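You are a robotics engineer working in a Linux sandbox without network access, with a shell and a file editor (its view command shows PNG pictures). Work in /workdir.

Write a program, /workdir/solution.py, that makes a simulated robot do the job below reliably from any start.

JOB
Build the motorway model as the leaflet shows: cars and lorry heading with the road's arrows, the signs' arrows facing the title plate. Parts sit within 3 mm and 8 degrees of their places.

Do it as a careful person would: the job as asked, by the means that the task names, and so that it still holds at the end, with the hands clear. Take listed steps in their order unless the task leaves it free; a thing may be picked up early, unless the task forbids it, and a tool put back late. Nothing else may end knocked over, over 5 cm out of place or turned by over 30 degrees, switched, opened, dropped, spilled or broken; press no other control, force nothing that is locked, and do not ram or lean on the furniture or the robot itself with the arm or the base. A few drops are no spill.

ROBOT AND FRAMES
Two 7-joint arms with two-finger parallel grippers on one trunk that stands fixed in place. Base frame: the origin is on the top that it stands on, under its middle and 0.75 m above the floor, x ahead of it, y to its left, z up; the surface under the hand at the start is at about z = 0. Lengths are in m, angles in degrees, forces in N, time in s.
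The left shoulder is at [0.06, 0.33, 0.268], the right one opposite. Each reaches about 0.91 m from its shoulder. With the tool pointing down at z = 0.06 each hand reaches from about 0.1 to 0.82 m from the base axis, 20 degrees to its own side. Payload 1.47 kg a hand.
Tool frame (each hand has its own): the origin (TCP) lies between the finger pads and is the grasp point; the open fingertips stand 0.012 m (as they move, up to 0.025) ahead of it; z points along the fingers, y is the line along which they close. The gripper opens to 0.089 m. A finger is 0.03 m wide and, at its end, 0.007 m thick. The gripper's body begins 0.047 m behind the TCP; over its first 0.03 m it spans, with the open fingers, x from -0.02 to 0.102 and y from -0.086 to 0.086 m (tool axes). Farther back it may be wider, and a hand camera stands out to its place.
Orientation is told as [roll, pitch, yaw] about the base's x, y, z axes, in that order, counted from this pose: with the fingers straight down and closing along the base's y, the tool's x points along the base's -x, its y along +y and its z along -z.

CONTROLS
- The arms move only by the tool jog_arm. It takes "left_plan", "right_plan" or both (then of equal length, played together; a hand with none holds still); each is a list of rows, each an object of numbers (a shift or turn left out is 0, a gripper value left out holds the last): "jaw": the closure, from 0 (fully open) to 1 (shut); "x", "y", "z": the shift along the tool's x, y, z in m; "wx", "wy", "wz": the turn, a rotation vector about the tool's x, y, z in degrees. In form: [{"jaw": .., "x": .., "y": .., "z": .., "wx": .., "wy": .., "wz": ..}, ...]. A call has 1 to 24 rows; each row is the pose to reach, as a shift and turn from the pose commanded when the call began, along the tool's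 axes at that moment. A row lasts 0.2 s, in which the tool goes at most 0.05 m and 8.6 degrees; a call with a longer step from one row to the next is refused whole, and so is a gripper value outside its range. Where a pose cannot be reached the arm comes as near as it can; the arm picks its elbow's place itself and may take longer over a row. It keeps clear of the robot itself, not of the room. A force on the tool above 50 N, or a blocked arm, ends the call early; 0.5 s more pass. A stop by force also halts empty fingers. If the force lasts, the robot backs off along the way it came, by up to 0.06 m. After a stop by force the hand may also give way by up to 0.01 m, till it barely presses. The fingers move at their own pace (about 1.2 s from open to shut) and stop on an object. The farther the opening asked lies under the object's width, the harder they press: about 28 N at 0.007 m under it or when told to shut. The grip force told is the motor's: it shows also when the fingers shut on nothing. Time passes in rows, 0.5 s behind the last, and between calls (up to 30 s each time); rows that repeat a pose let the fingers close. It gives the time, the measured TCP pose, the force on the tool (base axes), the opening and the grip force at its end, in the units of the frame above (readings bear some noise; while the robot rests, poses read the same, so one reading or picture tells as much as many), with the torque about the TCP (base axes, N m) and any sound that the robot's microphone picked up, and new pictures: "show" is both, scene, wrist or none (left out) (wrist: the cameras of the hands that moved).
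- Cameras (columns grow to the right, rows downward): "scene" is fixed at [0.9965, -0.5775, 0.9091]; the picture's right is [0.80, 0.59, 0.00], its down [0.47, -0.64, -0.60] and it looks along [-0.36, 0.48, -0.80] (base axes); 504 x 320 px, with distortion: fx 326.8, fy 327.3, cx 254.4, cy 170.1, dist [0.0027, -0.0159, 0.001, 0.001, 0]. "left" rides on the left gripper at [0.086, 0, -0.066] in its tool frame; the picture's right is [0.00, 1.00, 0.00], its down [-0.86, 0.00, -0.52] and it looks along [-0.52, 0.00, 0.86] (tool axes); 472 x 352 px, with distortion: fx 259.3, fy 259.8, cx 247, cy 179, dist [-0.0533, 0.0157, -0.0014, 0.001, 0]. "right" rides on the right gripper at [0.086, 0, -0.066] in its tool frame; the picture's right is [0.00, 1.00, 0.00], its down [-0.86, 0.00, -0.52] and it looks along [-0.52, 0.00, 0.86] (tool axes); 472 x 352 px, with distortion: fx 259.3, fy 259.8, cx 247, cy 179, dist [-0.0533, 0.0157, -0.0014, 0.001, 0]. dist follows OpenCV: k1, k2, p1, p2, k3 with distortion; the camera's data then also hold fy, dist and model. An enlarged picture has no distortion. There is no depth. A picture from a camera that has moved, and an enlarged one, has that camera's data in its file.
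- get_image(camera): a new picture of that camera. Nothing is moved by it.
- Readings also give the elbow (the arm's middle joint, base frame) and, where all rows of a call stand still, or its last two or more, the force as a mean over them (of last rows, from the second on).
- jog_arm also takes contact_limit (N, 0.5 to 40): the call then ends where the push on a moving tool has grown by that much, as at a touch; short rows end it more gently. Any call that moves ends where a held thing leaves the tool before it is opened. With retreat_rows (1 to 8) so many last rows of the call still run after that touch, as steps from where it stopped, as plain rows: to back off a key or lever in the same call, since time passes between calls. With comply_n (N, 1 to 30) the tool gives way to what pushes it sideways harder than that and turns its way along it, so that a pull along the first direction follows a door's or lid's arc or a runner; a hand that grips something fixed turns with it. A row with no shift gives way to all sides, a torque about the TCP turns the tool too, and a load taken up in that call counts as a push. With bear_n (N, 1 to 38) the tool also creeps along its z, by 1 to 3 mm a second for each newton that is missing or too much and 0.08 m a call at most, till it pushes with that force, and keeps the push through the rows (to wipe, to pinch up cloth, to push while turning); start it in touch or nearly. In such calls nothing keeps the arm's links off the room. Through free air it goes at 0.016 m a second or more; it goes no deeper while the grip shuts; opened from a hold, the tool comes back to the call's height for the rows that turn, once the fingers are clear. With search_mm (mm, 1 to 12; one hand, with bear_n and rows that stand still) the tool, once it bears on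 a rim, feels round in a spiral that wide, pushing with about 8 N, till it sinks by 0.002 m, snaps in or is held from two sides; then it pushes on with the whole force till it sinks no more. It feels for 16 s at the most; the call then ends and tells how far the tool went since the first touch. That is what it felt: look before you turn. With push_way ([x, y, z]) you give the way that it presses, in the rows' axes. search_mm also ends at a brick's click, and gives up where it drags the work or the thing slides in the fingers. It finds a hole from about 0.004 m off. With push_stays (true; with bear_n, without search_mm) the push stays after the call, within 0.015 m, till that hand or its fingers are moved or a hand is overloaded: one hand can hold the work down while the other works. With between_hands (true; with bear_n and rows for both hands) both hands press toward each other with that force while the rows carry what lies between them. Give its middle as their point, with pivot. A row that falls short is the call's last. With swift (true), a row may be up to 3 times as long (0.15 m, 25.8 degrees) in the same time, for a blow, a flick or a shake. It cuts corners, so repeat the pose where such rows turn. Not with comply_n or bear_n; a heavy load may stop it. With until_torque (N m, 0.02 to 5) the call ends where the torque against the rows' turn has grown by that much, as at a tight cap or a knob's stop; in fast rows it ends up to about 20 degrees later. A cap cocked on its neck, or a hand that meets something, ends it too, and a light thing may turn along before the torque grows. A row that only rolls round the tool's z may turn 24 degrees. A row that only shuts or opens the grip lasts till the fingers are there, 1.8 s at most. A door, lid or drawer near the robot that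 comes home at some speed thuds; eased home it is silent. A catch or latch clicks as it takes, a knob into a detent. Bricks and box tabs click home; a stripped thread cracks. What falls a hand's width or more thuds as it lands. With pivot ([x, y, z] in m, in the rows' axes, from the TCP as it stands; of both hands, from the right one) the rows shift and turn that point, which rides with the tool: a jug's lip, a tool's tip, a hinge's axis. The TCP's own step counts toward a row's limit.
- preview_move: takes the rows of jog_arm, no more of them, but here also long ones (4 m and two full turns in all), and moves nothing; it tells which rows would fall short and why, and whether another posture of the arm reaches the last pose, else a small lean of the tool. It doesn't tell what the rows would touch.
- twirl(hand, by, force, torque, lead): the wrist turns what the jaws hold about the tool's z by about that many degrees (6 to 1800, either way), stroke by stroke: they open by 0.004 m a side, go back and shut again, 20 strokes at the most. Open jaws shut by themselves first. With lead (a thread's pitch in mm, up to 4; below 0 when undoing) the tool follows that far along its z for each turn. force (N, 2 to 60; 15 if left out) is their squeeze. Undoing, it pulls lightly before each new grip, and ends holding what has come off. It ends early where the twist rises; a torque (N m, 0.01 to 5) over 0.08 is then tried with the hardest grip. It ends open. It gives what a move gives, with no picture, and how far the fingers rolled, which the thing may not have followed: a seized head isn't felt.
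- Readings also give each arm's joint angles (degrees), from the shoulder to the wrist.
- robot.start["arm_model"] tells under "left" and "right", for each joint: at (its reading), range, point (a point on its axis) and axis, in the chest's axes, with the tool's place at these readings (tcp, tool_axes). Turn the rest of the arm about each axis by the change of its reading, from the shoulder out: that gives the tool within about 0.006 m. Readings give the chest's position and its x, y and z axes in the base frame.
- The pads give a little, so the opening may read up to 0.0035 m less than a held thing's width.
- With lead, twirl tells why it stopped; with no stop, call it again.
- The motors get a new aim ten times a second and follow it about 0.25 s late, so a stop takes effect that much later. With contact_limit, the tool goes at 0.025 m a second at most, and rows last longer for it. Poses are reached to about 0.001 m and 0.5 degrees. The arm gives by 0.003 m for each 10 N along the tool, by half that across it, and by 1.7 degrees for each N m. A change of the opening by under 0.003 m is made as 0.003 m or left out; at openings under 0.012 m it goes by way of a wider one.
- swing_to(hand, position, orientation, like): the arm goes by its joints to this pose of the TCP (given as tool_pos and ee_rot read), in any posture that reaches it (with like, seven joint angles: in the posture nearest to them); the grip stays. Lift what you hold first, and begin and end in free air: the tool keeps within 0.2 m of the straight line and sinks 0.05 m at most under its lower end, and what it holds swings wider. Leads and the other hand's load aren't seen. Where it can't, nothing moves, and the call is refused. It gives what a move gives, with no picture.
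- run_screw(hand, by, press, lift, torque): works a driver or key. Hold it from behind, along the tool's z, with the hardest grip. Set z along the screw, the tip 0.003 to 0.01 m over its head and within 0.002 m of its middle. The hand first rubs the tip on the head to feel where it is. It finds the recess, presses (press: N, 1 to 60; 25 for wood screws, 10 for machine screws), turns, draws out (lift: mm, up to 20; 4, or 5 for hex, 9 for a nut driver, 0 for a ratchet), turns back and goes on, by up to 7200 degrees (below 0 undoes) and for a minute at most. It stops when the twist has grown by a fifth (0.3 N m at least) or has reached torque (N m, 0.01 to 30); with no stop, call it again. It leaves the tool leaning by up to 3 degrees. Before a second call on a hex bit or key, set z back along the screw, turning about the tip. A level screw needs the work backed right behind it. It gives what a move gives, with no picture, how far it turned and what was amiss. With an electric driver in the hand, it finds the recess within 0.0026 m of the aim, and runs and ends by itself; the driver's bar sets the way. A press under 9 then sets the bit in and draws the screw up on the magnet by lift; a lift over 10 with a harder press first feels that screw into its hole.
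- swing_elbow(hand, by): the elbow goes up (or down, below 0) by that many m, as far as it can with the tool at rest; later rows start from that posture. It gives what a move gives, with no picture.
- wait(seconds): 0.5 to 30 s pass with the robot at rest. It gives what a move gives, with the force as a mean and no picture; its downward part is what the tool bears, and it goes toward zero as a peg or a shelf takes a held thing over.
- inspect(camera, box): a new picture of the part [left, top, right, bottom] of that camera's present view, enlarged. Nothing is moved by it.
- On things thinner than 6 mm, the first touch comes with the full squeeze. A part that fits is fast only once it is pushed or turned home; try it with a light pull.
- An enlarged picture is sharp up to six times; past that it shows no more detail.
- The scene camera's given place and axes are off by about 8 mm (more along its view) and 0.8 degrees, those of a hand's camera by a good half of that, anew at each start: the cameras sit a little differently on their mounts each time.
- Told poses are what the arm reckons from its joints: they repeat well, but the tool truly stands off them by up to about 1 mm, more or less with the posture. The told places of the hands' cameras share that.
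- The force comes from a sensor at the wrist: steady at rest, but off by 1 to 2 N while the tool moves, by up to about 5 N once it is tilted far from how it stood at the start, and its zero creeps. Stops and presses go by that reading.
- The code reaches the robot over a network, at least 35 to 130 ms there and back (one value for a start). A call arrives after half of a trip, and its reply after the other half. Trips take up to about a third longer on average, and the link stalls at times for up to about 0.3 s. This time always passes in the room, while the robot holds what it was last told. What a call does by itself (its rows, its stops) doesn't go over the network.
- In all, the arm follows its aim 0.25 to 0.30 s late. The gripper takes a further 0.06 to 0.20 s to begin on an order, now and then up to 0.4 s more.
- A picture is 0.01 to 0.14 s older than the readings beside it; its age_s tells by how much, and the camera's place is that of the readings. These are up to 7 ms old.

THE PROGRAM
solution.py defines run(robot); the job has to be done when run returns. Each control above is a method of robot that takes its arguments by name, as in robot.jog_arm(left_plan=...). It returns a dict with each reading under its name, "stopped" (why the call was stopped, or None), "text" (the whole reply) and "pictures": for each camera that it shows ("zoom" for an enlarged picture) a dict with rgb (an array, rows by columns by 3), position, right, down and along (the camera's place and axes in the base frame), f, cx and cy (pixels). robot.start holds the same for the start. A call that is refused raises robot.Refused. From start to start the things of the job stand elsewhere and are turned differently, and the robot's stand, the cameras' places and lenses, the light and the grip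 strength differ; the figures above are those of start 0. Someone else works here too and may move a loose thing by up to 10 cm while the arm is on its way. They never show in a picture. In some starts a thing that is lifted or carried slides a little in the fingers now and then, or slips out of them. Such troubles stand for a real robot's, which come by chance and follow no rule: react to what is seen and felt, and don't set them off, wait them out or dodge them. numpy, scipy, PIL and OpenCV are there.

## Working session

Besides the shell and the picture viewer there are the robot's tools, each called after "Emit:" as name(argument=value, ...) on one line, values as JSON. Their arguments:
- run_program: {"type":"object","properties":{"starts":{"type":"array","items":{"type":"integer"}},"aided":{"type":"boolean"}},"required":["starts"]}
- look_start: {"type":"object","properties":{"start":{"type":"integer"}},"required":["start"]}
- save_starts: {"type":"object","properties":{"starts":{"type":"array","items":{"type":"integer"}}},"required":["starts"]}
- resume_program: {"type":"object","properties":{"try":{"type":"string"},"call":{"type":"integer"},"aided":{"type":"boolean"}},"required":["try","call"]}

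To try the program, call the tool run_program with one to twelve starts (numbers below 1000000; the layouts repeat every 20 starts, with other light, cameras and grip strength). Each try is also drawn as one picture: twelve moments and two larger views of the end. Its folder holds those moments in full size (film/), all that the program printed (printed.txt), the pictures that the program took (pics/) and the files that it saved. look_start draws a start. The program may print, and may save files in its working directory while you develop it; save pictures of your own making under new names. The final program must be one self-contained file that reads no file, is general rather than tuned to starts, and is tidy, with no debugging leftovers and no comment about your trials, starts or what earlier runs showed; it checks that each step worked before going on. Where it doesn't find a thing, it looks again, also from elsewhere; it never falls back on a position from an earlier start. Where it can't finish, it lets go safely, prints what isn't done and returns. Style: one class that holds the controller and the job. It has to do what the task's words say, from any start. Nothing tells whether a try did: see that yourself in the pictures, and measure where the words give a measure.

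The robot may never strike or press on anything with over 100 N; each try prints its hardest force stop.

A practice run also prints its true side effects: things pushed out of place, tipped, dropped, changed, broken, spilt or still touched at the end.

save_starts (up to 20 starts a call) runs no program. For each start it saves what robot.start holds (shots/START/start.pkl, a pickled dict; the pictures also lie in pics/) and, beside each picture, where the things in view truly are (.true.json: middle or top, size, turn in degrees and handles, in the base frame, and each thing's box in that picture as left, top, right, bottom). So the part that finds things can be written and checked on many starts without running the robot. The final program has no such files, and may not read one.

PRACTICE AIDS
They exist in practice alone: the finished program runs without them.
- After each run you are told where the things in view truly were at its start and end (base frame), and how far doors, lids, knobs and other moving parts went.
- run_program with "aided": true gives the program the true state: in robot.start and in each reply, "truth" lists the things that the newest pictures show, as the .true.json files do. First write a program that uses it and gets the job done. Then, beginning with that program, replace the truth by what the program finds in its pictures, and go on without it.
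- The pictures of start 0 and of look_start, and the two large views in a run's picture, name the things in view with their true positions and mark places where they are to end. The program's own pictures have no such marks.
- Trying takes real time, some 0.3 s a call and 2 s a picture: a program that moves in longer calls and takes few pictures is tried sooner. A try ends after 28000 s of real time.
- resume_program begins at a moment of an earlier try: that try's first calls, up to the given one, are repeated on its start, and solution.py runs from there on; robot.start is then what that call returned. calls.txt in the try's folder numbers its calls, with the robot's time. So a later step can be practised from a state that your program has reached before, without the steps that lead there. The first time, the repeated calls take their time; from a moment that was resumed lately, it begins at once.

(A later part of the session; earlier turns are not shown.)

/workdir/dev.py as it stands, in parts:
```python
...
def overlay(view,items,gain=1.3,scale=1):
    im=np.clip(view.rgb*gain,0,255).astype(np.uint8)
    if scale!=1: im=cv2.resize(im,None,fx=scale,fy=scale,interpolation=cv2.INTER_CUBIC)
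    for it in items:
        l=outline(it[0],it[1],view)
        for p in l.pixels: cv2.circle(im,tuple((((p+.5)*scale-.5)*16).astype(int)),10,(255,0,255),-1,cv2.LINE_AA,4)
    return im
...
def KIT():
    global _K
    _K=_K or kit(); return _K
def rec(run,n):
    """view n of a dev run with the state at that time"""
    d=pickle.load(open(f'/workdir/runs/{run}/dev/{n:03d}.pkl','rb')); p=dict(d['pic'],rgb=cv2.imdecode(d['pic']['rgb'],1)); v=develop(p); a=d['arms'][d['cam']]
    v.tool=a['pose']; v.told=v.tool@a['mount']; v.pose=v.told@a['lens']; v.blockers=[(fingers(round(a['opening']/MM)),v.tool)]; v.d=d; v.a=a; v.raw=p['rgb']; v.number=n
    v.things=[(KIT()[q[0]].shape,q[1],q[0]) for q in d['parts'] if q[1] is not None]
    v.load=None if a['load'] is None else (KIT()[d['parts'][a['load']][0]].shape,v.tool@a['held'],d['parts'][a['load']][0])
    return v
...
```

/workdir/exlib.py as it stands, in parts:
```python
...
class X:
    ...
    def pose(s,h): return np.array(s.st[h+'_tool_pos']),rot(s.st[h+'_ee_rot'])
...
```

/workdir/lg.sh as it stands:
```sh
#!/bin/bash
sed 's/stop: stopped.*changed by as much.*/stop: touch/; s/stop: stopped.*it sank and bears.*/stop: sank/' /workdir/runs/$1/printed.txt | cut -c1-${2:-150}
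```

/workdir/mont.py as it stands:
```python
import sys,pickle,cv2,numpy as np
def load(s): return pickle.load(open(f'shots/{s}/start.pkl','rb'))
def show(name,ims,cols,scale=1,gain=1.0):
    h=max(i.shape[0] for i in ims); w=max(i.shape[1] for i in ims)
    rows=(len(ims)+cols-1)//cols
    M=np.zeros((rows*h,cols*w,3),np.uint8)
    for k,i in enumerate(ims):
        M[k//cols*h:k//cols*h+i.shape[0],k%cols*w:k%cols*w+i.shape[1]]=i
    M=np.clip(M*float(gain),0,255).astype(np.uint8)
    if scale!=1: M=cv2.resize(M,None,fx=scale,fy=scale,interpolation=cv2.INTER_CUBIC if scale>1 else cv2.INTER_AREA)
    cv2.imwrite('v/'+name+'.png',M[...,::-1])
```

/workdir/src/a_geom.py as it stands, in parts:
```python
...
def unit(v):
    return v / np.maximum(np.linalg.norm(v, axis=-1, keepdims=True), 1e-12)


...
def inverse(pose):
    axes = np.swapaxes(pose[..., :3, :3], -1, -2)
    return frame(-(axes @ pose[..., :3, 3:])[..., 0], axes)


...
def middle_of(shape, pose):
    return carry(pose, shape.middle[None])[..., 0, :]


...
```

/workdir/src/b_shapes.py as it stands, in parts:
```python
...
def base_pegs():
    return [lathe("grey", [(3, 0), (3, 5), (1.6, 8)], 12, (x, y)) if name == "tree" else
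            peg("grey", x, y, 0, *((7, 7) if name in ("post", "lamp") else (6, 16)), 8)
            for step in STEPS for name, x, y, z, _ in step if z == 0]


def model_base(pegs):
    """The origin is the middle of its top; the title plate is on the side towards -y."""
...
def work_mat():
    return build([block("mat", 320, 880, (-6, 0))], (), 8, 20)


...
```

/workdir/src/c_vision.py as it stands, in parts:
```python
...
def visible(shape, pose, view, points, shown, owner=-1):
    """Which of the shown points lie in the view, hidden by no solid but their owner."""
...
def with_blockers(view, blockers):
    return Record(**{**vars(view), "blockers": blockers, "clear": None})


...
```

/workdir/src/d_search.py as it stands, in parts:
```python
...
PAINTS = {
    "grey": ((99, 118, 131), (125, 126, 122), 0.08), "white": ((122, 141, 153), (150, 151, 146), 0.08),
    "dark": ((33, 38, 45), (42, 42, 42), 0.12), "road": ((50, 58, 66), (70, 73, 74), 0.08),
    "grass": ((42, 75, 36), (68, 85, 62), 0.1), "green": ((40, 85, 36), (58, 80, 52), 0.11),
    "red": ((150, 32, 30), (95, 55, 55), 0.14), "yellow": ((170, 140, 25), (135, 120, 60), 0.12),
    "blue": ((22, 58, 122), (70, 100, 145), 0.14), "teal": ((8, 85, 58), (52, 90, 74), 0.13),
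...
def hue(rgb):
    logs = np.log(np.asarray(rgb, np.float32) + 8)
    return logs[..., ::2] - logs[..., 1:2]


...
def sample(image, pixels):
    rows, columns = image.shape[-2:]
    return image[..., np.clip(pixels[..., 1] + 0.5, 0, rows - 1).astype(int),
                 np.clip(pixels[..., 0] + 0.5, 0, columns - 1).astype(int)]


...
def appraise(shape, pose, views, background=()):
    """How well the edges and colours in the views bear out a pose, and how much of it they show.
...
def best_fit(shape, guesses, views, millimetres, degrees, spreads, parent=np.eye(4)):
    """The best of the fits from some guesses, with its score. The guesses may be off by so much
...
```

```bash
cd /workdir && tail -12 runs/012_start35/dev_calls.txt | cut -c1-360; sed -n '/^61[0-9] /p;/^62[0-9] /p' runs/012_start35/dev_calls.txt | cut -c1-380;  ./lg.sh 012_start35 170 | head -40
```

```text
717 t1001.4 r2430+2.1 jog_arm right {'rows': 1, 'last': {'jaw': 0.4944}} -> [0.3199, -0.4803, 0.4284] [0.1, 0.0, -135.0] F [-0.1, 0.4, 0.0] M [-0.05, -0.02, 0.0] w 0.0451 0.1 q [-29.9, -30.5, -0.1, 111.9, 0.0, 98.5, -74.9]  
718 t1003.4 r2432+1.6 jog_arm left {'rows': 7, 'last': {'x': -0.0668, 'y': -0.0012, 'z': -0.1331, 'wx': 0.035, 'wy': -0.035, 'wz': 0.0002}} -> [0.4267, -0.0453, 0.2481] [-0.4, -26.6, -149.2] F [-0.2, -0.3, 0.8] M [0.06, -0.05, -0.04] w 0.0448 0.0 q [35.4, 18.0, -0.3, 92.1, 24.3, 82.6, 59.8]  
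719 t1005.9 r2434+2.3 swing_to left {'hand': 'left', 'position': [0.487, 0.312, 0.354], 'orientation': [10.279, -10.305, -157.678], 'like': [-4.811, -4.815, -0.159, 101.345, 12.865, 90.225, 17.554]} -> [0.488, 0.3109, 0.3547] [10.5, -10.4, -157.7] F [-0.6, -0.4, 1.0] M [0.09, -0.1, 0.0] w 0.0448 0.0 q [-4.3, -4.6, -0.6, 101.2, 13.0, 90.3, 17.6]  
720 t1008.5 r2436+2.4 swing_to left {'hand': 'left', 'position': [0.253, 0.56, 0.428], 'orientation': [0.0, -0.0, -160.0], 'like': [-49.972, -30.434, 0.0, 111.885, 0.007, 98.546, -29.989]} -> [0.2535, 0.5592, 0.4279] [0.1, 0.1, -160.1] F [-0.5, -0.4, 0.7] M [0.07, -0.09, 0.0] w 0.0448 0.0 q [-51.1, -30.4, 0.8, 111.9, 0.5, 98.5, -30.5]  
721 t1010.6 r2439+3.4 swing_to right {'hand': 'right', 'position': [0.412, -0.272, 0.232], 'orientation': [-39.384, 19.897, -137.769], 'like': [29.805, -7.617, -41.733, 128.125, 31.57, 83.446, -71.082]} -> [0.4123, -0.2722, 0.2314] [-39.5, 19.8, -137.8] F [0.0, 0.4, -0.3] M [0.01, 0.01, 0.01] w 0.0451 0.0 q [28.2, -7.2, -40.2, 128.0, 31.8, 83.6, -71.3]  
722 t1012.6 r2442+2.9 swing_to right {'hand': 'right', 'position': [0.374, -0.155, 0.091], 'orientation': [-42.16, 6.548, -154.2], 'like': [89.484, 15.199, -83.367, 144.39, 63.216, 68.411, -67.321]} -> [0.3727, -0.1556, 0.0904] [-42.2, 6.6, -154.3] F [-0.1, 0.5, -0.3] M [0.0, 0.0, 0.0] w 0.0451 0.0 q [88.4, 11.7, -81.7, 144.9, 61.3, 65.4, -66.1]  
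723 t1014.5 r2445+2.4 swing_to right {'hand': 'right', 'position': [0.383, -0.115, 0.149], 'orientation': [-33.698, 27.697, -170.41], 'like': [149.163, 38.015, -125.0, 160.656, 94.863, 53.376, -63.559]} -> [0.3826, -0.1154, 0.1496] [-33.7, 27.7, -170.4] F [-0.3, 0.3, -0.4] M [0.05, -0.05, -0.05] w 0.0451 0.0 q [146.1, 41.2, -122.5, 160.7, 95.9, 56.8, -63.1] 
724 t1015.9 r2447+2.0 jog_arm right {'rows': 4, 'last': {'x': -0.0301, 'y': 0.032, 'z': 0.0479, 'wx': -0.0022, 'wy': 0.0008, 'wz': 0.0033}} -> [0.3832, -0.1156, 0.0844] [-33.9, 27.6, -170.4] F [-0.3, 0.1, -0.6] M [0.06, -0.04, -0.03] w 0.0451 0.0 q [133.0, 27.9, -105.2, 159.7, 109.0, 48.9, -79.7]  
     TEXT the right forearm leant on something, up to 9 N
725 t1017.0 r2449+1.5 wait right {'seconds': 0.5} -> [0.3831, -0.1153, 0.0843] [-33.7, 27.5, -170.3] F [-0.2, 0.3, -0.2] M [0.02, -0.03, -0.04] w 0.0451 0.0 q [133.0, 28.0, -105.0, 159.7, 108.9, 48.8, -79.4]  
     TEXT the right forearm leant on something, up to 5 N
726 r2451+7.8 inspect right picture 185
610 t866.4 r2049+1.2 wait right {'seconds': 0.5} -> [0.6639, 0.0704, 0.1168] [0.7, 14.8, -152.7] F [0.0, 0.3, -0.1] M [-0.02, 0.0, -0.01] w 0.0451 0.1 q [34.0, 47.0, 0.3, 71.0, -3.5, 47.4, 8.9]  
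611 r2050+8.5 inspect right picture 155
612 t870.9 r2059+3.7 jog_arm right {'contact_limit': 6, 'rows': 3, 'last': {'x': 0.001, 'y': -0.0003, 'z': 0.0585, 'wx': 0.829, 'wy': 0.4313, 'wz': -0.8414}} -> [0.678, 0.0779, 0.0597] [0.6, 15.2, -151.7] F [0.1, 0.4, 0.2] M [-0.04, 0.02, -0.01] w 0.0451 0.1 q [33.5, 55.3, 0.6, 66.4, -3.6, 43.3, 7.9]  
613 t872.3 r2063+2.3 jog_arm right {'rows': 1, 'last': {'jaw': 1.0}} -> [0.6779, 0.0778, 0.0596] [0.6, 15.2, -151.7] F [0.1, 0.3, 0.5] M [-0.02, 0.04, 0.0] w 0.0328 27.8 q [33.5, 55.3, 0.6, 66.4, -3.6, 43.3, 7.9]  
614 t874.0 r2065+2.3 jog_arm right {'rows': 5, 'last': {'x': 0.0271, 'y': 0.0005, 'z': -0.1008, 'wx': -0.2403, 'wy': -0.0209, 'wz': -0.0113}} -> [0.6775, 0.0784, 0.1645] [0.6, 15.2, -151.7] F [0.2, 0.3, -0.6] M [-0.02, 0.02, -0.01] w 0.0328 27.6 q [33.4, 48.4, 1.0, 61.0, -3.4, 55.6, 7.3]  
615 t876.8 r2067+3.6 swing_to right {'hand': 'right', 'position': [0.598, -0.411, 0.165], 'orientation': [0.0, 15.0, -179.899], 'like': [-9.217, 8.985, 0.0, 121.864, 4.237, 34.418, -12.474]} -> [0.5982, -0.4102, 0.1647] [0.1, 15.0, -179.9] F [0.1, 0.3, -0.4] M [-0.03, 0.02, -0.02] w 0.0328 28.0 q [-8.1, 9.0, -1.0, 121.8, 4.3, 34.4, -12.4]  
616 t878.2 r2071+2.3 jog_arm right {'rows': 4, 'last': {'x': -0.0178, 'y': 0.0003, 'z': 0.0657, 'wx': 0.0351, 'wy': 0.0, 'wz': -0.0003}} -> [0.6085, -0.4113, 0.1179] [0.4, 17.3, -179.7] F [5.3, 1.1, 23.8] M [-0.04, -0.12, -0.03] w 0.0323 28.0 q [-8.4, 14.8, -0.4, 124.0, 5.8, 24.1, -13.9]  
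617 t879.2 r2073+3.0 wait right {'seconds': 0.5} -> [0.6088, -0.411, 0.1178] [0.4, 17.3, -179.7] F [5.4, 0.8, 24.0] M [-0.03, -0.1, -0.01] w 0.0323 27.9 q [-8.4, 14.8, -0.4, 123.9, 5.8, 24.2, -13.9]  
618 r2076+11.8 get_image right picture 156
619 t881.6 r2088+6.9 jog_arm right {'rows': 3, 'last': {'x': 0.0142, 'y': 0.0, 'z': -0.0447, 'wx': 0.0, 'wy': 0.0, 'wz': 0.0}} -> [0.5999, -0.4111, 0.1436] [0.1, 15.0, -179.9] F [0.0, 0.3, -0.3] M [-0.02, 0.0, -0.02] w 0.0323 27.9 q [-8.1, 11.4, -0.9, 122.7, 4.8, 31.2, -12.9]  
620 t883.4 r2095+5.2 swing_to right {'hand': 'right', 'position': [0.479, -0.103, 0.165], 'orientation': [-0.038, 14.975, -150.019], 'like': [28.309, -2.837, 0.0, 136.391, 0.884, 31.487, -2.34]} -> [0.4791, -0.1031, 0.1643] [0.5, 15.3, -149.9] F [0.3, 0.4, 0.0] M [-0.04, 0.05, 0.0] w 0.0 18.5 q [12.0, -3.1, 16.4, 136.7, 1.6, 31.0, -2.8] STOP stopped (right hand): the held thing
621 t884.4 r2101+3.4 wait right {'seconds': 0.5} -> [0.479, -0.1028, 0.1643] [0.4, 15.3, -149.9] F [-0.2, 0.5, 0.0] M [-0.06, -0.01, -0.02] w 0.0 22.6 q [12.1, -3.1, 16.3, 136.7, 1.7, 31.0, -2.8]  
622 r2104+10.6 get_image right picture 157
623 t886.9 r2115+5.3 jog_arm right {'rows': 1, 'last': {'jaw': 0.0}} -> [0.479, -0.1028, 0.1642] [0.4, 15.3, -149.9] F [-0.1, 0.6, 0.0] M [-0.06, -0.01, -0.02] w 0.0888 0.1 q [12.1, -3.1, 16.3, 136.7, 1.6, 31.0, -2.8]  
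624 t889.3 r2120+4.2 swing_to right {'hand': 'right', 'position': [0.562, -0.102, 0.265], 'orientation': [0.0, 0.0, -90.0], 'like': [24.38, 14.757, 0.0, 92.259, -0.001, 72.989, -65.591]} -> [0.5627, -0.1024, 0.2647] [0.1, 0.2, -90.1] F [0.0, 0.4, -0.1] M [-0.05, 0.01, 0.01] w 0.0888 0.2 q [22.2, 14.6, 2.4, 92.5, -0.4, 72.7, -65.2]  
625 t890.3 r2125+1.2 wait right {'seconds': 0.5} -> [0.5626, -0.1024, 0.2646] [0.1, 0.2, -90.2] F [0.0, 0.3, -0.2] M [-0.04, 0.02, 0.01] w 0.0888 0.0 q [22.2, 14.6, 2.4, 92.6, -0.5, 72.6, -65.1]  
626 r2126+10.0 inspect right picture 158
627 t892.1 r2136+2.6 swing_to right {'hand': 'right', 'position': [0.601, -0.533, 0.249], 'orientation': [0.0, 0.0, -120.0], 'like': [-20.545, 20.556, 0.0, 86.78, -0.001, 72.67, -80.516]} -> [0.6015, -0.5337, 0.2491] [-0.2, 0.0, -119.9] F [0.1, 0.3, 0.0] M [-0.04, 0.02, 0.01] w 0.0888 0.1 q [-20.5, 20.8, -0.1, 86.4, 0.1, 73.0, -80.8]  
628 t893.1 r2139+1.2 wait right {'seconds': 0.5} -> [0.6016, -0.5329, 0.2491] [-0.1, -0.1, -119.7] F [0.0, 0.5, 0.2] M [-0.08, 0.02, 0.01] w 0.0888 0.0 q [-20.4, 20.8, -0.2, 86.5, 0.0, 72.9, -80.8]  
629 r2140+8.9 inspect right picture 159
 leaf 0.44 (343.7 -306.2 2.0 | 60.0 0.0 89.9) mat (526.5 -306.1 6.0 | 0.0 0.0 0.2)
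 cal right sup 0.90 (501.2 -302.1 22.0 | -0.0 0.0 90.2) (-0.1 -2.9 2.6 | 0.1 0.1 0.1)
 cal right sup 0.89 (502.2 -300.0 22.0 | 0.0 -0.0 90.2) (0.0 -1.4 4.4 | 0.1 0.1 0.1)
 cal right sup 0.88 (502.2 -300.0 22.0 | 0.0 0.0 89.9) (0.9 -1.3 4.2 | 0.2 -0.1 0.3)
 cal right sup 0.90 (502.2 -299.9 22.0 | 0.0 0.0 89.9) (1.0 -1.4 4.3 | 0.2 -0.1 0.3)
 cal left sup 0.88 (502.2 -299.9 22.0 | 0.0 0.0 89.9) (-2.3 -0.5 -7.1 | -0.3 -0.2 0.2)
 cal left sup 0.90 (502.2 -300.0 22.0 | 0.0 0.0 90.0) (-2.0 -0.8 -7.0 | -0.3 -0.2 0.2)
 cal left sup 0.89 (502.1 -300.1 22.0 | 0.0 0.0 90.0) (-2.2 -0.9 -7.2 | -0.3 -0.2 0.1)
 cal left sup 0.88 (502.1 -300.2 22.0 | -0.0 0.0 90.0) (-2.1 -0.9 -7.1 | -0.3 -0.2 0.1)
 mat 0.43 (522.2 -299.8 6.0 | 0.0 0.0 -0.0) leaf (343.1 -308.5 2.0 | 60.0 0.0 89.1)
-- call 33 real 136
 mat 0.48 (522.2 -300.4 6.0 | 0.0 0.0 -0.0) leaf (343.1 -308.5 2.0 | 60.0 0.0 89.1)
 find 21 views 178s: hedge 309,-52,89/0, hedge 351,-4,44/10, hedge 424,-131,106/0, white car 637,135,-13/0, yellow car 557,-132,-87/0, red car 465,133,-126/0, lorry 357,8
 find 14 views 2s: orange sign -
  ways 0.68/up1/m0.00 0.68/up0/m0.00 0.68/up0/m0.00 0.68/up-1/m-1.00 [11, 25, 29, 33]
 recheck p36 0.80 (-0.3 -0.7 0.2 | -0.0 0.0 0.4)
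  ways 0.68/up1/m0.00 0.68/up0/m0.00 0.68/up0/m-1.00 0.68/up-1/m-1.00 [36, 11, 25, 29]
 recheck p37 0.87 (0.2 1.3 -0.0 | -0.0 -0.0 -0.2)
  ways 0.71/up1/m0.00 0.71/up0/m0.00 0.71/up0/m-1.00 0.71/up-1/m-1.00 [36, 37, 11, 25]
 recheck p38 0.86 (0.2 0.1 0.0 | 0.0 -0.0 -0.0)
  ways 0.74/up1/m0.00 0.75/up0/m0.00 0.75/up0/m-1.00 0.75/up-1/m-1.00 [36, 38, 37, 11]
 recheck p39 0.85 (-0.1 -0.2 -0.0 | -0.0 -0.0 0.1)
  ways 0.77/up1/m0.00 0.77/up0/m0.00 0.78/up0/m-1.00 0.77/up-1/m-1.00 [36, 39, 38, 37]
 ident hedge 4 looks (309.4 -53.1 0.1 | -0.0 0.0 90.0)
  ways 0.76/up1/m0.00 0.76/up0/m0.00 0.76/up0/m-1.00 0.76/up-1/m-1.00 [36, 39, 38, 37]
 recheck p40 0.75 (-0.1 -0.5 0.4 | -0.9 1.5 -0.3)
  ways 0.73/up1/m0.00 0.74/up0/m0.00 0.74/up0/m-1.00 0.74/up-1/m-1.00 [36, 40, 39, 38]
 recheck p41 0.85 (0.1 0.2 0.3 | -0.2 -1.7 0.0)
  ways 0.75/up1/m0.00 0.75/up0/m-1.00 0.75/up0/m-1.00 0.75/up-1/m-1.00 [36, 40, 41, 39]
 ident hedge 2 looks (353.0 -4.4 4.3 | -7.2 -5.7 44.1)
  ways 0.78/up1/m0.00 0.78/up0/m0.00 0.78/up0/m0.00 0.78/up-1/m-1.00 [41, 40, 36, 8]
 recheck p42 0.81 (-0.7 -0.1 -0.0 | -0.0 -0.1 0.3)
  ways 0.76/up1/m0.00 0.78/up0/m0.00 0.78/up0/m-1.00 0.78/up-1/m-1.00 [41, 42, 40, 36]
 recheck p43 0.68 (0.6 0.7 0.0 | 0.0 0.0 -0.3)
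  ways 0.73/up1/m0.00 0.74/up0/m-1.00 0.74/up0/m-1.00 0.74/up-1/m-1.00 [41, 43, 42, 40]
 ident hedge 2 looks (424.1 -132.1 6.2 | -0.0 0.1 106.4)
t249 p44 plan hedge left cost 1.7 w16 tilt 15>15  1.2s
 recheck p44 0.83 (-0.4 0.5 -0.2 | 0.0 -0.1 0.1)
 load w16.0 firm 0.72 slid 0.76 (-0.1 -0.1 -0.0 | 0.0 -0.0 -0.2)
 base sup 0.85 (-0.5 0.3 0.4 | -0.1 0.1 -0.1)
```

```bash
cd /workdir && cat > t1.py <<'E'
from dev import *
ims=[]
K=KIT()['tree']
for n in (74,75,76,77,80,81,82,83,155,156,182,185):
    v=rec('012_start35',n)
    T=[(s,p) for s,p,name in v.things if name=='tree']+([v.load[:2]] if v.load else [])
    ims.append(overlay(v,T[:0],1.4))
show('a',ims,4,1,1)
E
python3 t1.py
```

```text
(no output)
```

View /workdir/v/a.png

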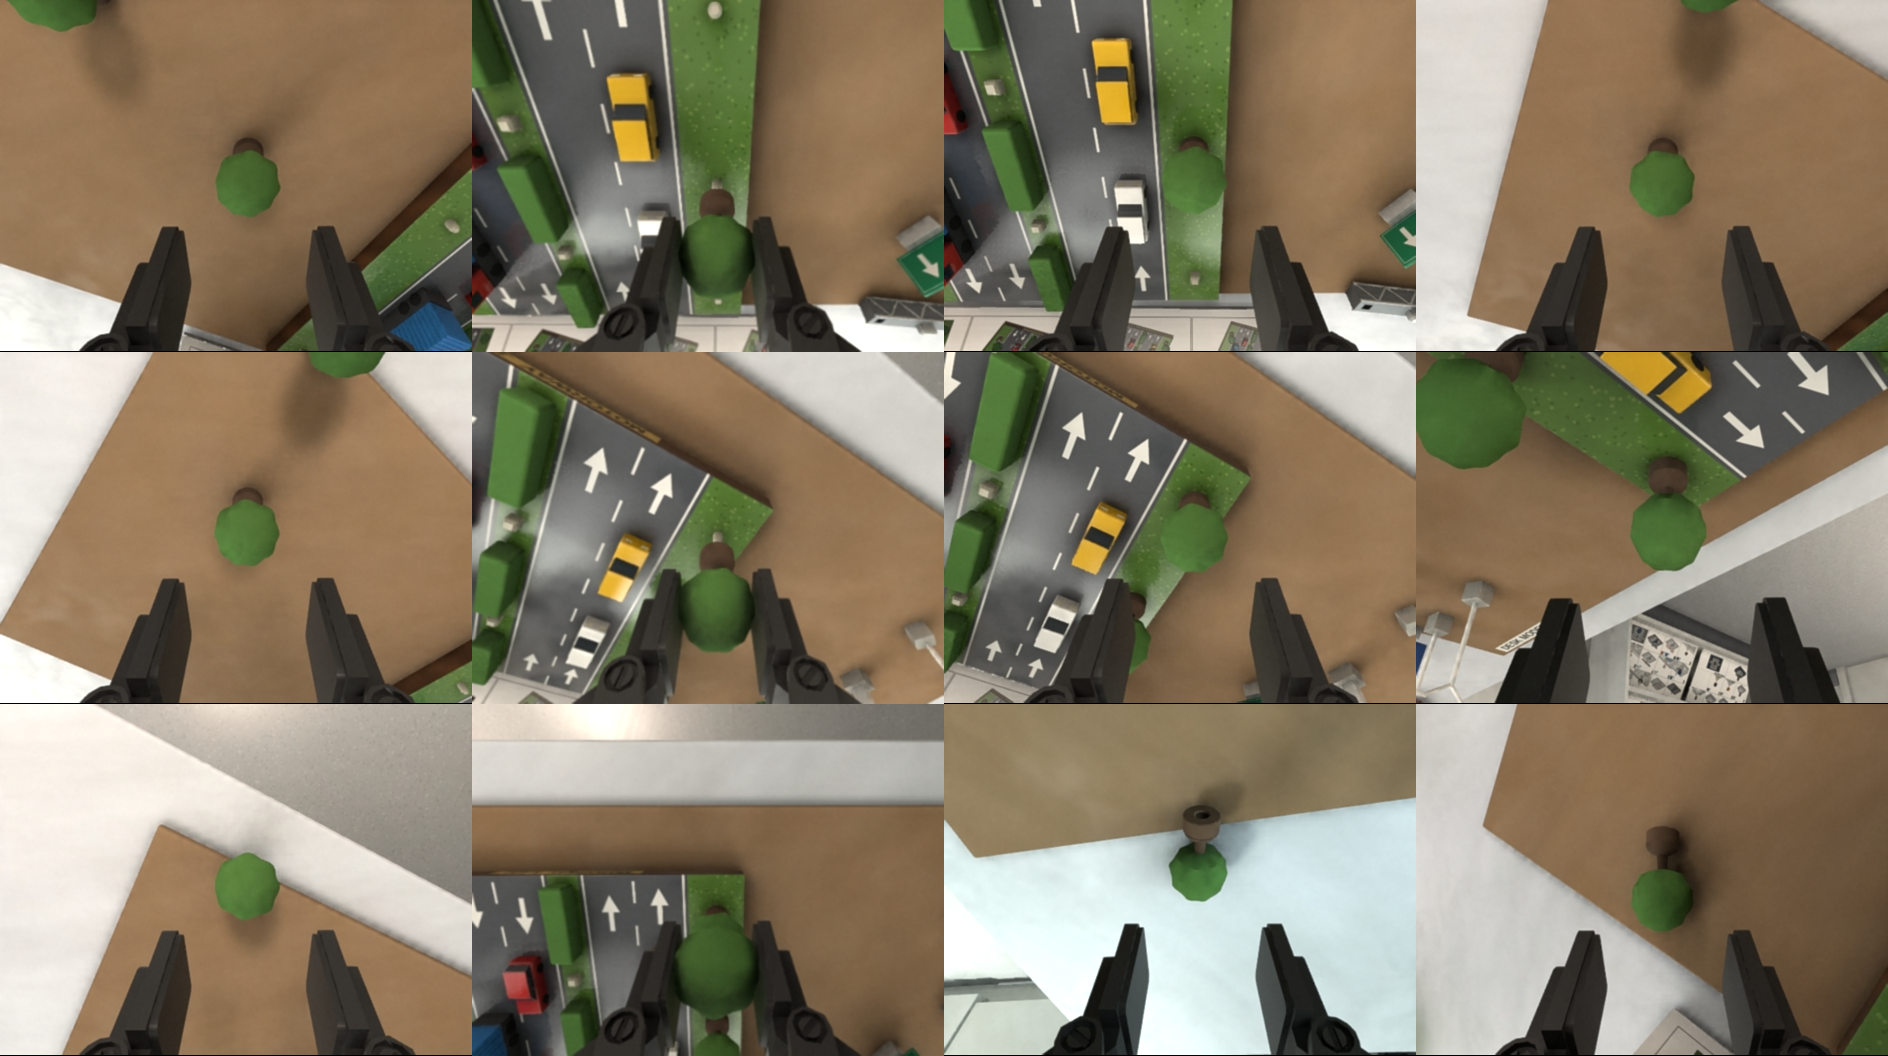

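```bash
cd /workdir && cat > colstat2.py <<'E'
from dev import *
import os
from multiprocessing import Pool
def work(run):
    out=[]; B=model_base(base_pegs()); M=work_mat()
    for f in sorted(glob.glob(f'runs/{run}/dev/[0-9]*.pkl')):
        n=int(f[-7:-4])
        if n<10: continue
        v=rec(run,n)
        if v.d['cam']=='scene': continue
        things=list(v.things)
        bl=list(v.blockers)+([v.load[:2]] if v.load else [])
        for i,(S,P,name) in enumerate(things+[(B,v.d['base'],'base'),(M,v.d['mat'],'mat')]):
            if np.linalg.norm(middle_of(S,P)-v.pose[:3,3])>(.3 if name not in('base','mat') else .6): continue
            w=with_blockers(v,bl+[t[:2] for j,t in enumerate(things) if j!=i]+([(B,v.d['base'])] if name=='mat' else []))
            if name not in('base','mat'):
                r=best_fit(S,[P],[w],2,2,(2,1,.6)); a=appraise(S,r.pose,[w])
                if a.edges<.45 or a.share<.6: continue
                P=r.pose
            else: a=Record(edges=0,colours=0)
            sight=unit((inverse(P)@w.pose)[:3,3]-S.skin); front=(S.normals*sight).sum(1)>.25
            keep,px,_=visible(S,P,w,S.skin,front)
            for paint in np.unique(S.paint[keep]):
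                m=S.paint[keep]==paint
                if m.sum()>8: out.append((run,n,v.d['cam'],name,paint,sample(np.moveaxis(v.rgb,-1,0),px[m][::m.sum()//60+1]).T,a.edges,a.colours))
    return out
runs=[os.path.basename(r) for r in sorted(glob.glob('runs/009_*')+glob.glob('runs/01*')) if 'start36' not in r]
with Pool(4) as p: R=sum(p.map(work,runs),[])
pickle.dump(R,open('cols2.pkl','wb'))
E
nproc; time python3 colstat2.py; cat > t2.py <<'E'
from dev import *
R=pickle.load(open('cols2.pkl','rb'))
keys=sorted({(r[0],r[2]) for r in R})
cols=[('base','road'),('base','grass'),('base','white'),('mat','mat'),('hedge','green'),('tree','green'),('tree','brown'),('post','grey'),('white car','white'),('lorry','dark')]
print(' '*18,' '.join('%-12s'%(a+'.'+b)[:12] for a,b in cols))
for k in keys:
    s=''
    for c in cols:
        X=[r[5] for r in R if (r[0],r[2])==k and r[3:5]==c]
        s+=' %5.2f %5.2f '%tuple(np.median(hue(np.concatenate(X)),0)) if X else ' '*13
    print('%-12s%-6s'%k,s)
for p,(a,b,s) in PAINTS.items(): print(p,hue(a),hue(b),s)
E
python3 t2.py
```

```text
2
                   base.road    base.grass   base.white   mat.mat      hedge.green  tree.green   tree.brown   post.grey    white car.wh lorry.dark  
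009_start20 left    -0.17  0.13  -0.35 -0.40  -0.14  0.09   0.05 -0.13  -0.50 -0.49  -0.47 -0.50   0.08 -0.10               -0.13  0.07  -0.17  0.15 
009_start20 right   -0.15  0.11  -0.36 -0.42  -0.12  0.07   0.10 -0.19  -0.44 -0.52                            -0.03 -0.01  -0.12  0.07  -0.14  0.12 
009_start23 left    -0.08  0.08  -0.27 -0.37  -0.06  0.05   0.13 -0.18  -0.42 -0.51  -0.42 -0.52   0.12 -0.11               -0.06  0.04  -0.07  0.10 
009_start23 right   -0.07  0.04  -0.30 -0.53  -0.05 -0.01   0.14 -0.24                                                                               
010_start28 left    -0.09  0.05  -0.24 -0.43  -0.10  0.06   0.14 -0.24  -0.38 -0.55                                                                  
010_start28 right   -0.10  0.06  -0.34 -0.50  -0.07  0.01   0.13 -0.23  -0.44 -0.58  -0.44 -0.60   0.13 -0.19  -0.11  0.03                           
010_start29 left    -0.17  0.12  -0.36 -0.36  -0.13  0.05   0.06 -0.16  -0.50 -0.49  -0.46 -0.55   0.07 -0.17               -0.13  0.05  -0.14  0.11 
010_start29 right   -0.16  0.10  -0.35 -0.36  -0.13  0.06   0.04 -0.15  -0.49 -0.49  -0.51 -0.49  -0.02 -0.11  -0.14  0.04  -0.13  0.04              
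011_start40 left    -0.10  0.12  -0.29 -0.36  -0.07  0.05   0.12 -0.16  -0.43 -0.50  -0.41 -0.51   0.13 -0.13               -0.07  0.05  -0.09  0.12 
011_start40 right   -0.17  0.14  -0.38 -0.39  -0.14  0.09   0.04 -0.12  -0.49 -0.45  -0.50 -0.46  -0.03 -0.11  -0.12  0.06  -0.13  0.07              
011_start44 left    -0.15  0.12  -0.38 -0.42  -0.11  0.08   0.06 -0.13               -0.51 -0.47  -0.01 -0.09  -0.13  0.07  -0.12  0.07              
011_start44 right   -0.07  0.08  -0.23 -0.33  -0.05  0.03   0.14 -0.18  -0.40 -0.51  -0.38 -0.53   0.10 -0.17  -0.03  0.01  -0.04  0.02  -0.06  0.09 
012_start22 left    -0.08  0.10  -0.26 -0.34  -0.06  0.04   0.13 -0.17  -0.41 -0.50  -0.40 -0.53   0.13 -0.14               -0.05  0.04  -0.07  0.10 
012_start22 right   -0.11  0.12  -0.26 -0.27  -0.08  0.06   0.09 -0.15  -0.43 -0.50  -0.45 -0.51   0.07 -0.12  -0.09  0.04  -0.09  0.06              
012_start25 left    -0.11  0.09  -0.30 -0.38  -0.07  0.03   0.11 -0.18  -0.44 -0.52  -0.42 -0.53   0.10 -0.14  -0.11  0.05  -0.07  0.03  -0.09  0.09 
012_start25 right   -0.11  0.09  -0.30 -0.34  -0.07  0.03   0.11 -0.17  -0.44 -0.51  -0.49 -0.49   0.04 -0.07  -0.13  0.07  -0.08  0.03              
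012_start35 left    -0.11  0.01  -0.28 -0.43  -0.08 -0.03   0.11 -0.26  -0.43 -0.58  -0.42 -0.60   0.12 -0.20                            -0.09  0.01 
012_start35 right    0.00 -0.02  -0.21 -0.55   0.02 -0.06   0.21 -0.29  -0.33 -0.63  -0.32 -0.65   0.21 -0.26   0.02 -0.08   0.03 -0.07   0.05 -0.02 
grey [-0.163  0.098] [-0.007 -0.03 ] 0.08
white [-0.136  0.077] [-0.006 -0.032] 0.08
dark [-0.115  0.142] [0. 0.] 0.12
road [-0.129  0.114] [-0.038  0.012] 0.08
grass [-0.507 -0.635] [-0.202 -0.284] 0.1
green [-0.661 -0.748] [-0.288 -0.383] 0.11
red [ 1.374 -0.051] [0.492 0.   ] 0.14
yellow [ 0.185 -1.501] [ 0.111 -0.633] 0.12
blue [-0.788  0.678] [-0.325  0.348] 0.14
teal [-1.76  -0.343] [-0.491 -0.178] 0.13
orange [ 0.589 -1.429] [ 0.335 -0.667] 0.13
brown [ 0.143 -0.123] [ 0.038 -0.039] 0.09
azure [-1.221  0.431] [-0.555  0.342] 0.14
mat [ 0.061 -0.15 ] [ 0.256 -0.39 ] 0.06
real	0m53.490s
user	1m42.135s
sys	0m2.117s
```

```bash
cd /workdir && for f in 16 t3 t6 t10 t11 t13; do echo "=== $f"; grep -v "^ base sup\|^ lowered\|^ let go\|^ load\|^ recheck" fk/$f.txt | tail -32 | cut -c1-140; done
```

```text
=== 16
 sits hedge True home 0.61 (0.0 0.0 -0.1 | -0.0 -0.0 -0.4) other 0.62 (1.0 0.4 10.5 | -2.1 1.5 -0.2)
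t152 p34 plan hedge right cost 17.6 w56 tilt 45>19 STAGE (483.6 -197.0 8.5 | -0.0 -25.0 60.0) 0.7s
Setback: no grip on the hedge: the fingers shut to 50 mm
t168 p36 plan hedge right cost 20.0 w56 tilt 29>34 STAGE (483.6 -197.0 8.5 | -0.0 -25.0 60.0) 0.8s
Setback: no grip on the hedge: the fingers shut to 50 mm
t183 p38 plan hedge right cost 20.4 w56 tilt 59>4 STAGE (439.0 -398.3 8.5 | 0.0 -25.0 150.0) 0.7s
Setback: no grip on the hedge: the fingers shut to 50 mm
t198 p40 plan hedge left cost 21.2 w56 tilt 29>34 STAGE (405.0 201.7 8.5 | -0.0 -25.0 30.0) 0.7s
Setback: no grip on the hedge: the fingers shut to 50 mm
t220 p42 plan hedge left cost 22.3 w56 tilt 29>34 STAGE (405.0 201.7 8.5 | -0.0 -25.0 30.0) 0.7s
Setback: no grip on the hedge: the fingers shut to 50 mm
t235 p44 plan hedge left cost 24.2 w56 tilt 29>34 STAGE (405.0 201.7 8.5 | -0.0 -25.0 30.0) 0.7s
Setback: no grip on the hedge: the fingers shut to 50 mm
t250 p46 plan hedge right cost 24.8 w56 tilt 30>34 STAGE (484.9 -201.7 8.5 | 0.0 -25.0 -30.0) 0.8s
Setback: no grip on the hedge: the fingers shut to 50 mm
t271 p48 plan hedge right cost 24.5 w56 tilt 29>34 STAGE (483.6 -197.0 8.5 | -0.0 -25.0 60.0) 0.8s
Setback: no grip on the hedge: the fingers shut to 50 mm
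t286 p50 plan hedge right cost 25.7 w56 tilt 59>4 STAGE (439.0 -398.3 8.5 | 0.0 -25.0 150.0) 0.8s
Setback: no grip on the hedge: the fingers shut to 50 mm
t301 p52 plan hedge left cost 26.6 w56 tilt 44>19 STAGE (405.0 201.7 8.5 | -0.0 -25.0 30.0) 0.7s
Setback: no grip on the hedge: the fingers shut to 50 mm
t321 p54 plan hedge left cost 29.0 w56 tilt 29>34 STAGE (405.0 201.7 8.5 | -0.0 -25.0 30.0) 0.8s
Setback: no grip on the hedge: the fingers shut to 50 mm
t336 p56 plan hedge left cost 29.3 w56 tilt 30>34 STAGE (405.0 201.7 8.5 | -0.0 -25.0 30.0) 0.7s
Setback: no grip on the hedge: the fingers shut to 50 mm
t351 p58 plan hedge right cost 26.4 w56 tilt 53>29  0.7s
Setback: the hedge needs another grip
t363 p59 plan hedge right cost 29.4 w56 tilt 30>34 STAGE (483.6 -197.0 8.5 | -0.0 -25.0 60.0) 0.8s
Setback: no grip on the hedge: the fingers shut to 50 mm
Giving up: the hedge does not get to its place
Not in place: hedge, white car, yellow car, red car, lorry, container, tree, tree, tree, post, post, beam, blue sign, green sign, orange sig
== layout 16 home 2 robot t 384 cpu 131 pics 61 calls 228 [] flipped steps 120
=== t3
  ways 0.85/up1/m0.00 0.84/up0/m-1.00 0.84/up0/m0.00 0.84/up-1/m0.32 [59]
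 ident hedge 0 looks (415.0 220.9 22.0 | -179.8 -0.1 -0.3)
t243 p60 plan hedge left cost 48.5 w56 tilt 30>60 STAGE (402.1 208.1 14.0 | 90.0 90.0 0.0) 0.7s
Setback: no grip on the hedge: the fingers shut to 49 mm
t258 p62 plan hedge left cost 52.4 w56 tilt 29>60 STAGE (402.1 208.1 14.0 | 90.0 90.0 0.0) 0.7s
   ~~ moved hedge [367.113 211.985  22.   ] rot [180.      0.     -0.296]
 find 1 views 1s: hedge 367,211,0/0
Setback: the hedge does not lie as it did
  ways 0.85/up1/m0.00 0.85/up0/m-1.00 0.85/up0/m0.00 0.85/up-1/m0.32 [62]
 ident hedge 0 looks (367.2 212.0 22.1 | 179.9 0.1 180.0)
t262 p63 plan hedge left cost 63.5 w16 tilt 0>0 STAGE (462.0 -199.9 22.0 | 180.0 0.0 150.0) 0.7s
t285 p66 plan hedge left cost 81.0 w16 tilt 0>0 STAGE (402.1 200.1 22.0 | 180.0 0.0 180.0) 0.6s
t305 p69 plan hedge left cost 67.6 w56 tilt 30>60 STAGE (402.1 208.1 14.0 | 90.0 90.0 0.0) 0.5s
Setback: no grip on the hedge: the fingers shut to 50 mm
t319 p71 plan hedge left cost 71.4 w56 tilt 29>60 STAGE (402.1 208.1 14.0 | 90.0 90.0 0.0) 0.5s
Setback: no grip on the hedge: the fingers shut to 50 mm
t331 p73 plan hedge left cost 75.4 w56 tilt 29>60 STAGE (402.1 208.1 14.0 | 90.0 90.0 0.0) 0.5s
   ~~ moved hedge [424.007 253.505  22.   ] rot [180.      0.      0.278]
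 find 1 views 1s: hedge 424,253,-179/0
Setback: the hedge does not lie as it did
  ways 0.84/up1/m0.00 0.83/up0/m-1.00 0.84/up0/m0.00 0.83/up-1/m0.32 [73]
 ident hedge 0 looks (424.2 253.5 22.1 | -179.9 0.0 0.0)
t334 p74 plan hedge left cost 76.5 w56 tilt 29>60 STAGE (402.1 208.1 14.0 | 90.0 90.0 0.0) 0.7s
Setback: no grip on the hedge: the fingers shut to 49 mm
t349 p76 plan hedge left cost 79.9 w56 tilt 30>60 STAGE (402.1 208.1 14.0 | 90.0 90.0 0.0) 0.7s
Setback: no grip on the hedge: the fingers shut to 49 mm
t360 p78 plan hedge left cost 85.3 w56 tilt 29>60 STAGE (402.1 208.1 14.0 | 90.0 90.0 0.0) 0.6s
Setback: no grip on the hedge: the fingers shut to 49 mm
Giving up: the hedge does not get to its place
   ~~ moved lorry [244.536 345.589   0.   ] rot [ 0.  0. 16.]
Not in place: hedge, white car, yellow car, red car, lorry, container, tree, tree, tree, post, post, beam, blue sign, green sign, orange sig
== layout 3 home 2 robot t 377 cpu 131 pics 80 calls 267 [] flipped steps 68
=== t6
 sits hedge True home 0.62 (-0.1 0.0 0.0 | -0.0 -0.0 0.1) other 0.62 (1.0 -0.7 11.1 | 0.3 1.7 0.2)
t156 p35 plan hedge right cost 2.4 w16 tilt 14>15  0.3s
 sits hedge True home 0.54 (-0.0 0.0 -0.0 | 0.0 -0.0 0.3) other 0.40 (-1.4 -0.9 9.0 | 0.1 -0.6 -0.0)
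t179 p38 plan hedge right cost 47.9 w56 tilt 0>0 STAGE (622.0 -269.9 22.0 | 180.0 0.0 -60.0) 1.2s
t203 p41 plan hedge left cost 37.9 w56 tilt 29>60 STAGE (408.8 154.1 14.0 | 150.0 90.0 0.0) 0.6s
Setback: no grip on the hedge: the fingers shut to 49 mm
t224 p43 plan hedge left cost 40.6 w56 tilt 29>60 STAGE (408.8 154.1 14.0 | 150.0 90.0 0.0) 0.7s
Setback: no grip on the hedge: the fingers shut to 49 mm
t236 p45 plan hedge left cost 44.5 w56 tilt 29>60 STAGE (408.8 154.1 14.0 | 150.0 90.0 0.0) 0.7s
Setback: no grip on the hedge: the fingers shut to 49 mm
t247 p47 plan hedge left cost 48.5 w56 tilt 30>60 STAGE (408.8 154.1 14.0 | 150.0 90.0 0.0) 0.7s
Setback: no grip on the hedge: the fingers shut to 49 mm
t258 p49 plan hedge left cost 52.6 w56 tilt 30>60 STAGE (408.8 154.1 14.0 | 150.0 90.0 0.0) 0.7s
Setback: no grip on the hedge: the fingers shut to 49 mm
t270 p51 plan hedge left cost 56.5 w56 tilt 30>60 STAGE (408.8 154.1 14.0 | 150.0 90.0 0.0) 0.6s
Setback: no grip on the hedge: the fingers shut to 49 mm
t281 p53 plan hedge left cost 60.5 w56 tilt 29>60 STAGE (408.8 154.1 14.0 | 150.0 90.0 0.0) 0.6s
Setback: no grip on the hedge: the fingers shut to 49 mm
t292 p55 plan hedge right cost 63.9 w16 tilt 0>0 STAGE (461.9 -249.9 22.0 | 180.0 0.0 -30.0) 0.7s
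t321 p58 plan hedge left cost 49.2 w56 tilt 30>60 STAGE (408.8 154.1 14.0 | 150.0 90.0 0.0) 0.6s
Setback: no grip on the hedge: the fingers shut to 49 mm
t346 p60 plan hedge left cost 51.9 w56 tilt 29>60 STAGE (408.8 154.1 14.0 | 150.0 90.0 0.0) 0.7s
Setback: no grip on the hedge: the fingers shut to 49 mm
t357 p62 plan hedge left cost 56.0 w56 tilt 29>60 STAGE (408.8 154.1 14.0 | 150.0 90.0 0.0) 0.7s
Setback: no grip on the hedge: the fingers shut to 49 mm
t369 p64 plan hedge left cost 60.3 w56 tilt 30>60 STAGE (408.8 154.1 14.0 | 150.0 90.0 0.0) 0.6s
Setback: no grip on the hedge: the fingers shut to 49 mm
t380 p66 plan hedge left cost 64.2 w56 tilt 30>60 STAGE (408.8 154.1 14.0 | 150.0 90.0 0.0) 0.6s
Setback: no grip on the hedge: the fingers shut to 49 mm
Giving up: the hedge does not get to its place
Not in place: hedge, white car, yellow car, red car, lorry, container, tree, tree, tree, post, post, beam, blue sign, green sign, orange sig
== layout 6 home 2 robot t 397 cpu 128 pics 68 calls 267 [] flipped steps 119
=== t10
t401 p76 plan post right cost 1.4 w12 tilt 0>0  0.3s
   ~~ moved beam [ 474.503 -233.894    6.   ] rot [   0.       0.    -155.855]
 sits post True home 0.73 (0.0 -0.1 0.1 | 0.0 0.0 -0.3) other 0.74 (-0.0 -0.5 1.2 | 0.0 -0.5 179.6)
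t430 p79 plan post right cost 0.4 w12 tilt 0>0  0.1s
   ~~ moved post [ 535.191 -368.686    6.   ] rot [ 0.  0. 92.]
 find 1 views 1s: post 534,-369,84/0
Setback: the post does not lie as it did
 ident post 0 looks (535.1 -368.6 6.0 | 0.0 0.1 92.3)
t433 p80 plan post right cost 0.3 w12 tilt 0>0  0.1s
 sits post True home 0.69 (0.1 -0.1 0.1 | 0.0 0.0 0.2) other 0.69 (0.1 -0.4 0.7 | 0.0 0.3 -179.8)
 ident beam 0 looks (417.9 -263.0 9.3 | -0.3 0.3 24.0)
t455 p83 plan beam right cost 0.5 w15 tilt 0>0  0.3s
 find 1 views 2s: beam 475,-236,24/90
Setback: the beam does not lie as it did
 ident beam 0 looks (467.2 -226.5 6.8 | 90.3 -0.4 24.2)
t461 p84 plan beam right cost 21.5 w18 tilt 0>0 STAGE (428.5 251.3 14.1 | 90.0 0.0 -30.0) 0.2s
t482 p87 plan beam right cost 41.0 w18 tilt 0>0 STAGE (435.0 240.0 14.1 | 90.0 0.0 -90.0) 0.2s
t501 p90 plan beam right cost 58.8 w18 tilt 7>0 STAGE (428.5 251.3 14.1 | 90.0 0.0 -30.0) 0.2s
Setback: the beam needs another grip
Setback: no way to bring a beam
Setback: no way to bring a beam
Setback: no way to bring a beam
Setback: no way to bring a beam
Setback: no way to bring a beam
Setback: no way to bring a beam
Setback: no way to bring a beam
Setback: no way to bring a beam
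Setback: no way to bring a beam
Setback: no way to bring a beam
Giving up: the beam does not get to its place
Not in place: beam, blue sign, green sign, orange sign, lamp, lamp
== layout 10 home 13 robot t 510 cpu 150 pics 91 calls 344 [] flipped steps 93
=== t11
 ident post 0 looks (580.9 -433.0 5.7 | -0.0 0.0 63.0)
 ident post 0 looks (387.8 -225.3 6.0 | -0.0 -0.0 4.9)
t431 p84 plan post left cost 0.3 w12 tilt 0>0  0.3s
 sits post True home 0.71 (0.0 0.1 0.0 | -0.0 -0.1 0.2) other 0.70 (0.0 0.3 0.8 | -0.3 -0.2 0.3)
t453 p87 plan post right cost 1.5 w12 tilt 0>0  0.1s
 sits post True home 0.75 (0.1 -0.3 0.0 | -0.0 0.1 0.1) other 0.75 (0.4 -0.3 0.7 | -0.1 0.2 0.2)
 ident beam 0 looks (426.2 -323.0 6.1 | 0.5 -0.2 75.6)
t485 p90 plan beam right cost 0.5 w15 tilt 0>0  0.3s
 find 1 views 2s: beam 409,-389,75/1
Setback: the beam does not lie as it did
 ident beam 0 looks (410.5 -385.4 2.7 | 0.0 -0.9 75.5)
t490 p91 plan beam right cost 0.6 w15 tilt 0>0  0.1s
   ~~ dropped beam [343.821  10.15    8.05 ] rot [ 90.      0.    -87.473]
Setback: the beam has slipped out of the fingers
   ~~ moved beam [349.263   8.62    8.05 ] rot [ 90.      0.    -87.473]
 find 21 views 7s: beam 336,8,-87/88
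 ident beam 0 looks (349.1 8.6 7.9 | 88.7 -0.1 -87.5)
Setback: no way to bring a beam
Setback: no way to bring a beam
Setback: no way to bring a beam
Setback: no way to bring a beam
Setback: no way to bring a beam
Setback: no way to bring a beam
Setback: no way to bring a beam
Setback: no way to bring a beam
Setback: no way to bring a beam
Setback: no way to bring a beam
Setback: no way to bring a beam
Setback: no way to bring a beam
Giving up: the beam does not get to its place
Not in place: beam, blue sign, green sign, orange sign, lamp, lamp
== layout 11 home 13 robot t 544 cpu 158 pics 114 calls 387 [] flipped steps 118
=== t13
 ident green sign 0 looks (604.8 -283.6 5.8 | 0.0 0.1 10.4)
t450 p77 plan green sign right cost 0.6 w3 tilt 0>0  0.4s
   ~~ dropped green sign [344.033 -44.355   0.   ] rot [   0.      0.   -115.33]
Setback: the right arm did not get there: the held thing left the tool
t464 p79 plan green sign right cost 4.2 w3 tilt -1>11 STAGE (502.1 -330.1 6.0 | 0.0 0.0 0.0) 0.0s
Setback: the green sign has slipped out of the fingers
 find 2 views 0s: green sign -
 find 8 views 2s: green sign -
 find 15 views 4s: green sign 344,-44,-115/0
  ways 0.75/up1/m0.00 0.75/up1/m0.00 [102, 97, 93, 98]
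  ways 0.76/up1/m0.00 0.76/up1/m0.00 [105, 102, 97, 93]
  ways 0.76/up1/m0.00 0.76/up1/m0.00 [105, 106, 102, 97]
  ways 0.74/up1/m0.00 0.74/up1/m0.00 [105, 107, 106, 102]
  ways 0.74/up1/m0.98 0.74/up1/m0.00 [105, 107, 106, 108]
 ident green sign 4 looks (344.0 -44.3 -0.2 | -0.1 -0.1 -115.0)
Setback: no way to bring a green sign
Setback: no way to bring a green sign
Setback: no way to bring a green sign
Setback: no way to bring a green sign
Setback: no way to bring a green sign
Setback: no way to bring a green sign
Setback: no way to bring a green sign
Setback: no way to bring a green sign
Setback: no way to bring a green sign
Setback: no way to bring a green sign
Setback: no way to bring a green sign
Setback: no way to bring a green sign
Giving up: the green sign does not get to its place
Setback: the left arm did not get there: no free way
Setback: the left arm did not get there: no free way
Not in place: green sign, orange sign, lamp, lamp
== layout 13 home 15 robot t 541 cpu 423 pics 109 calls 376 [] flipped steps 26
```

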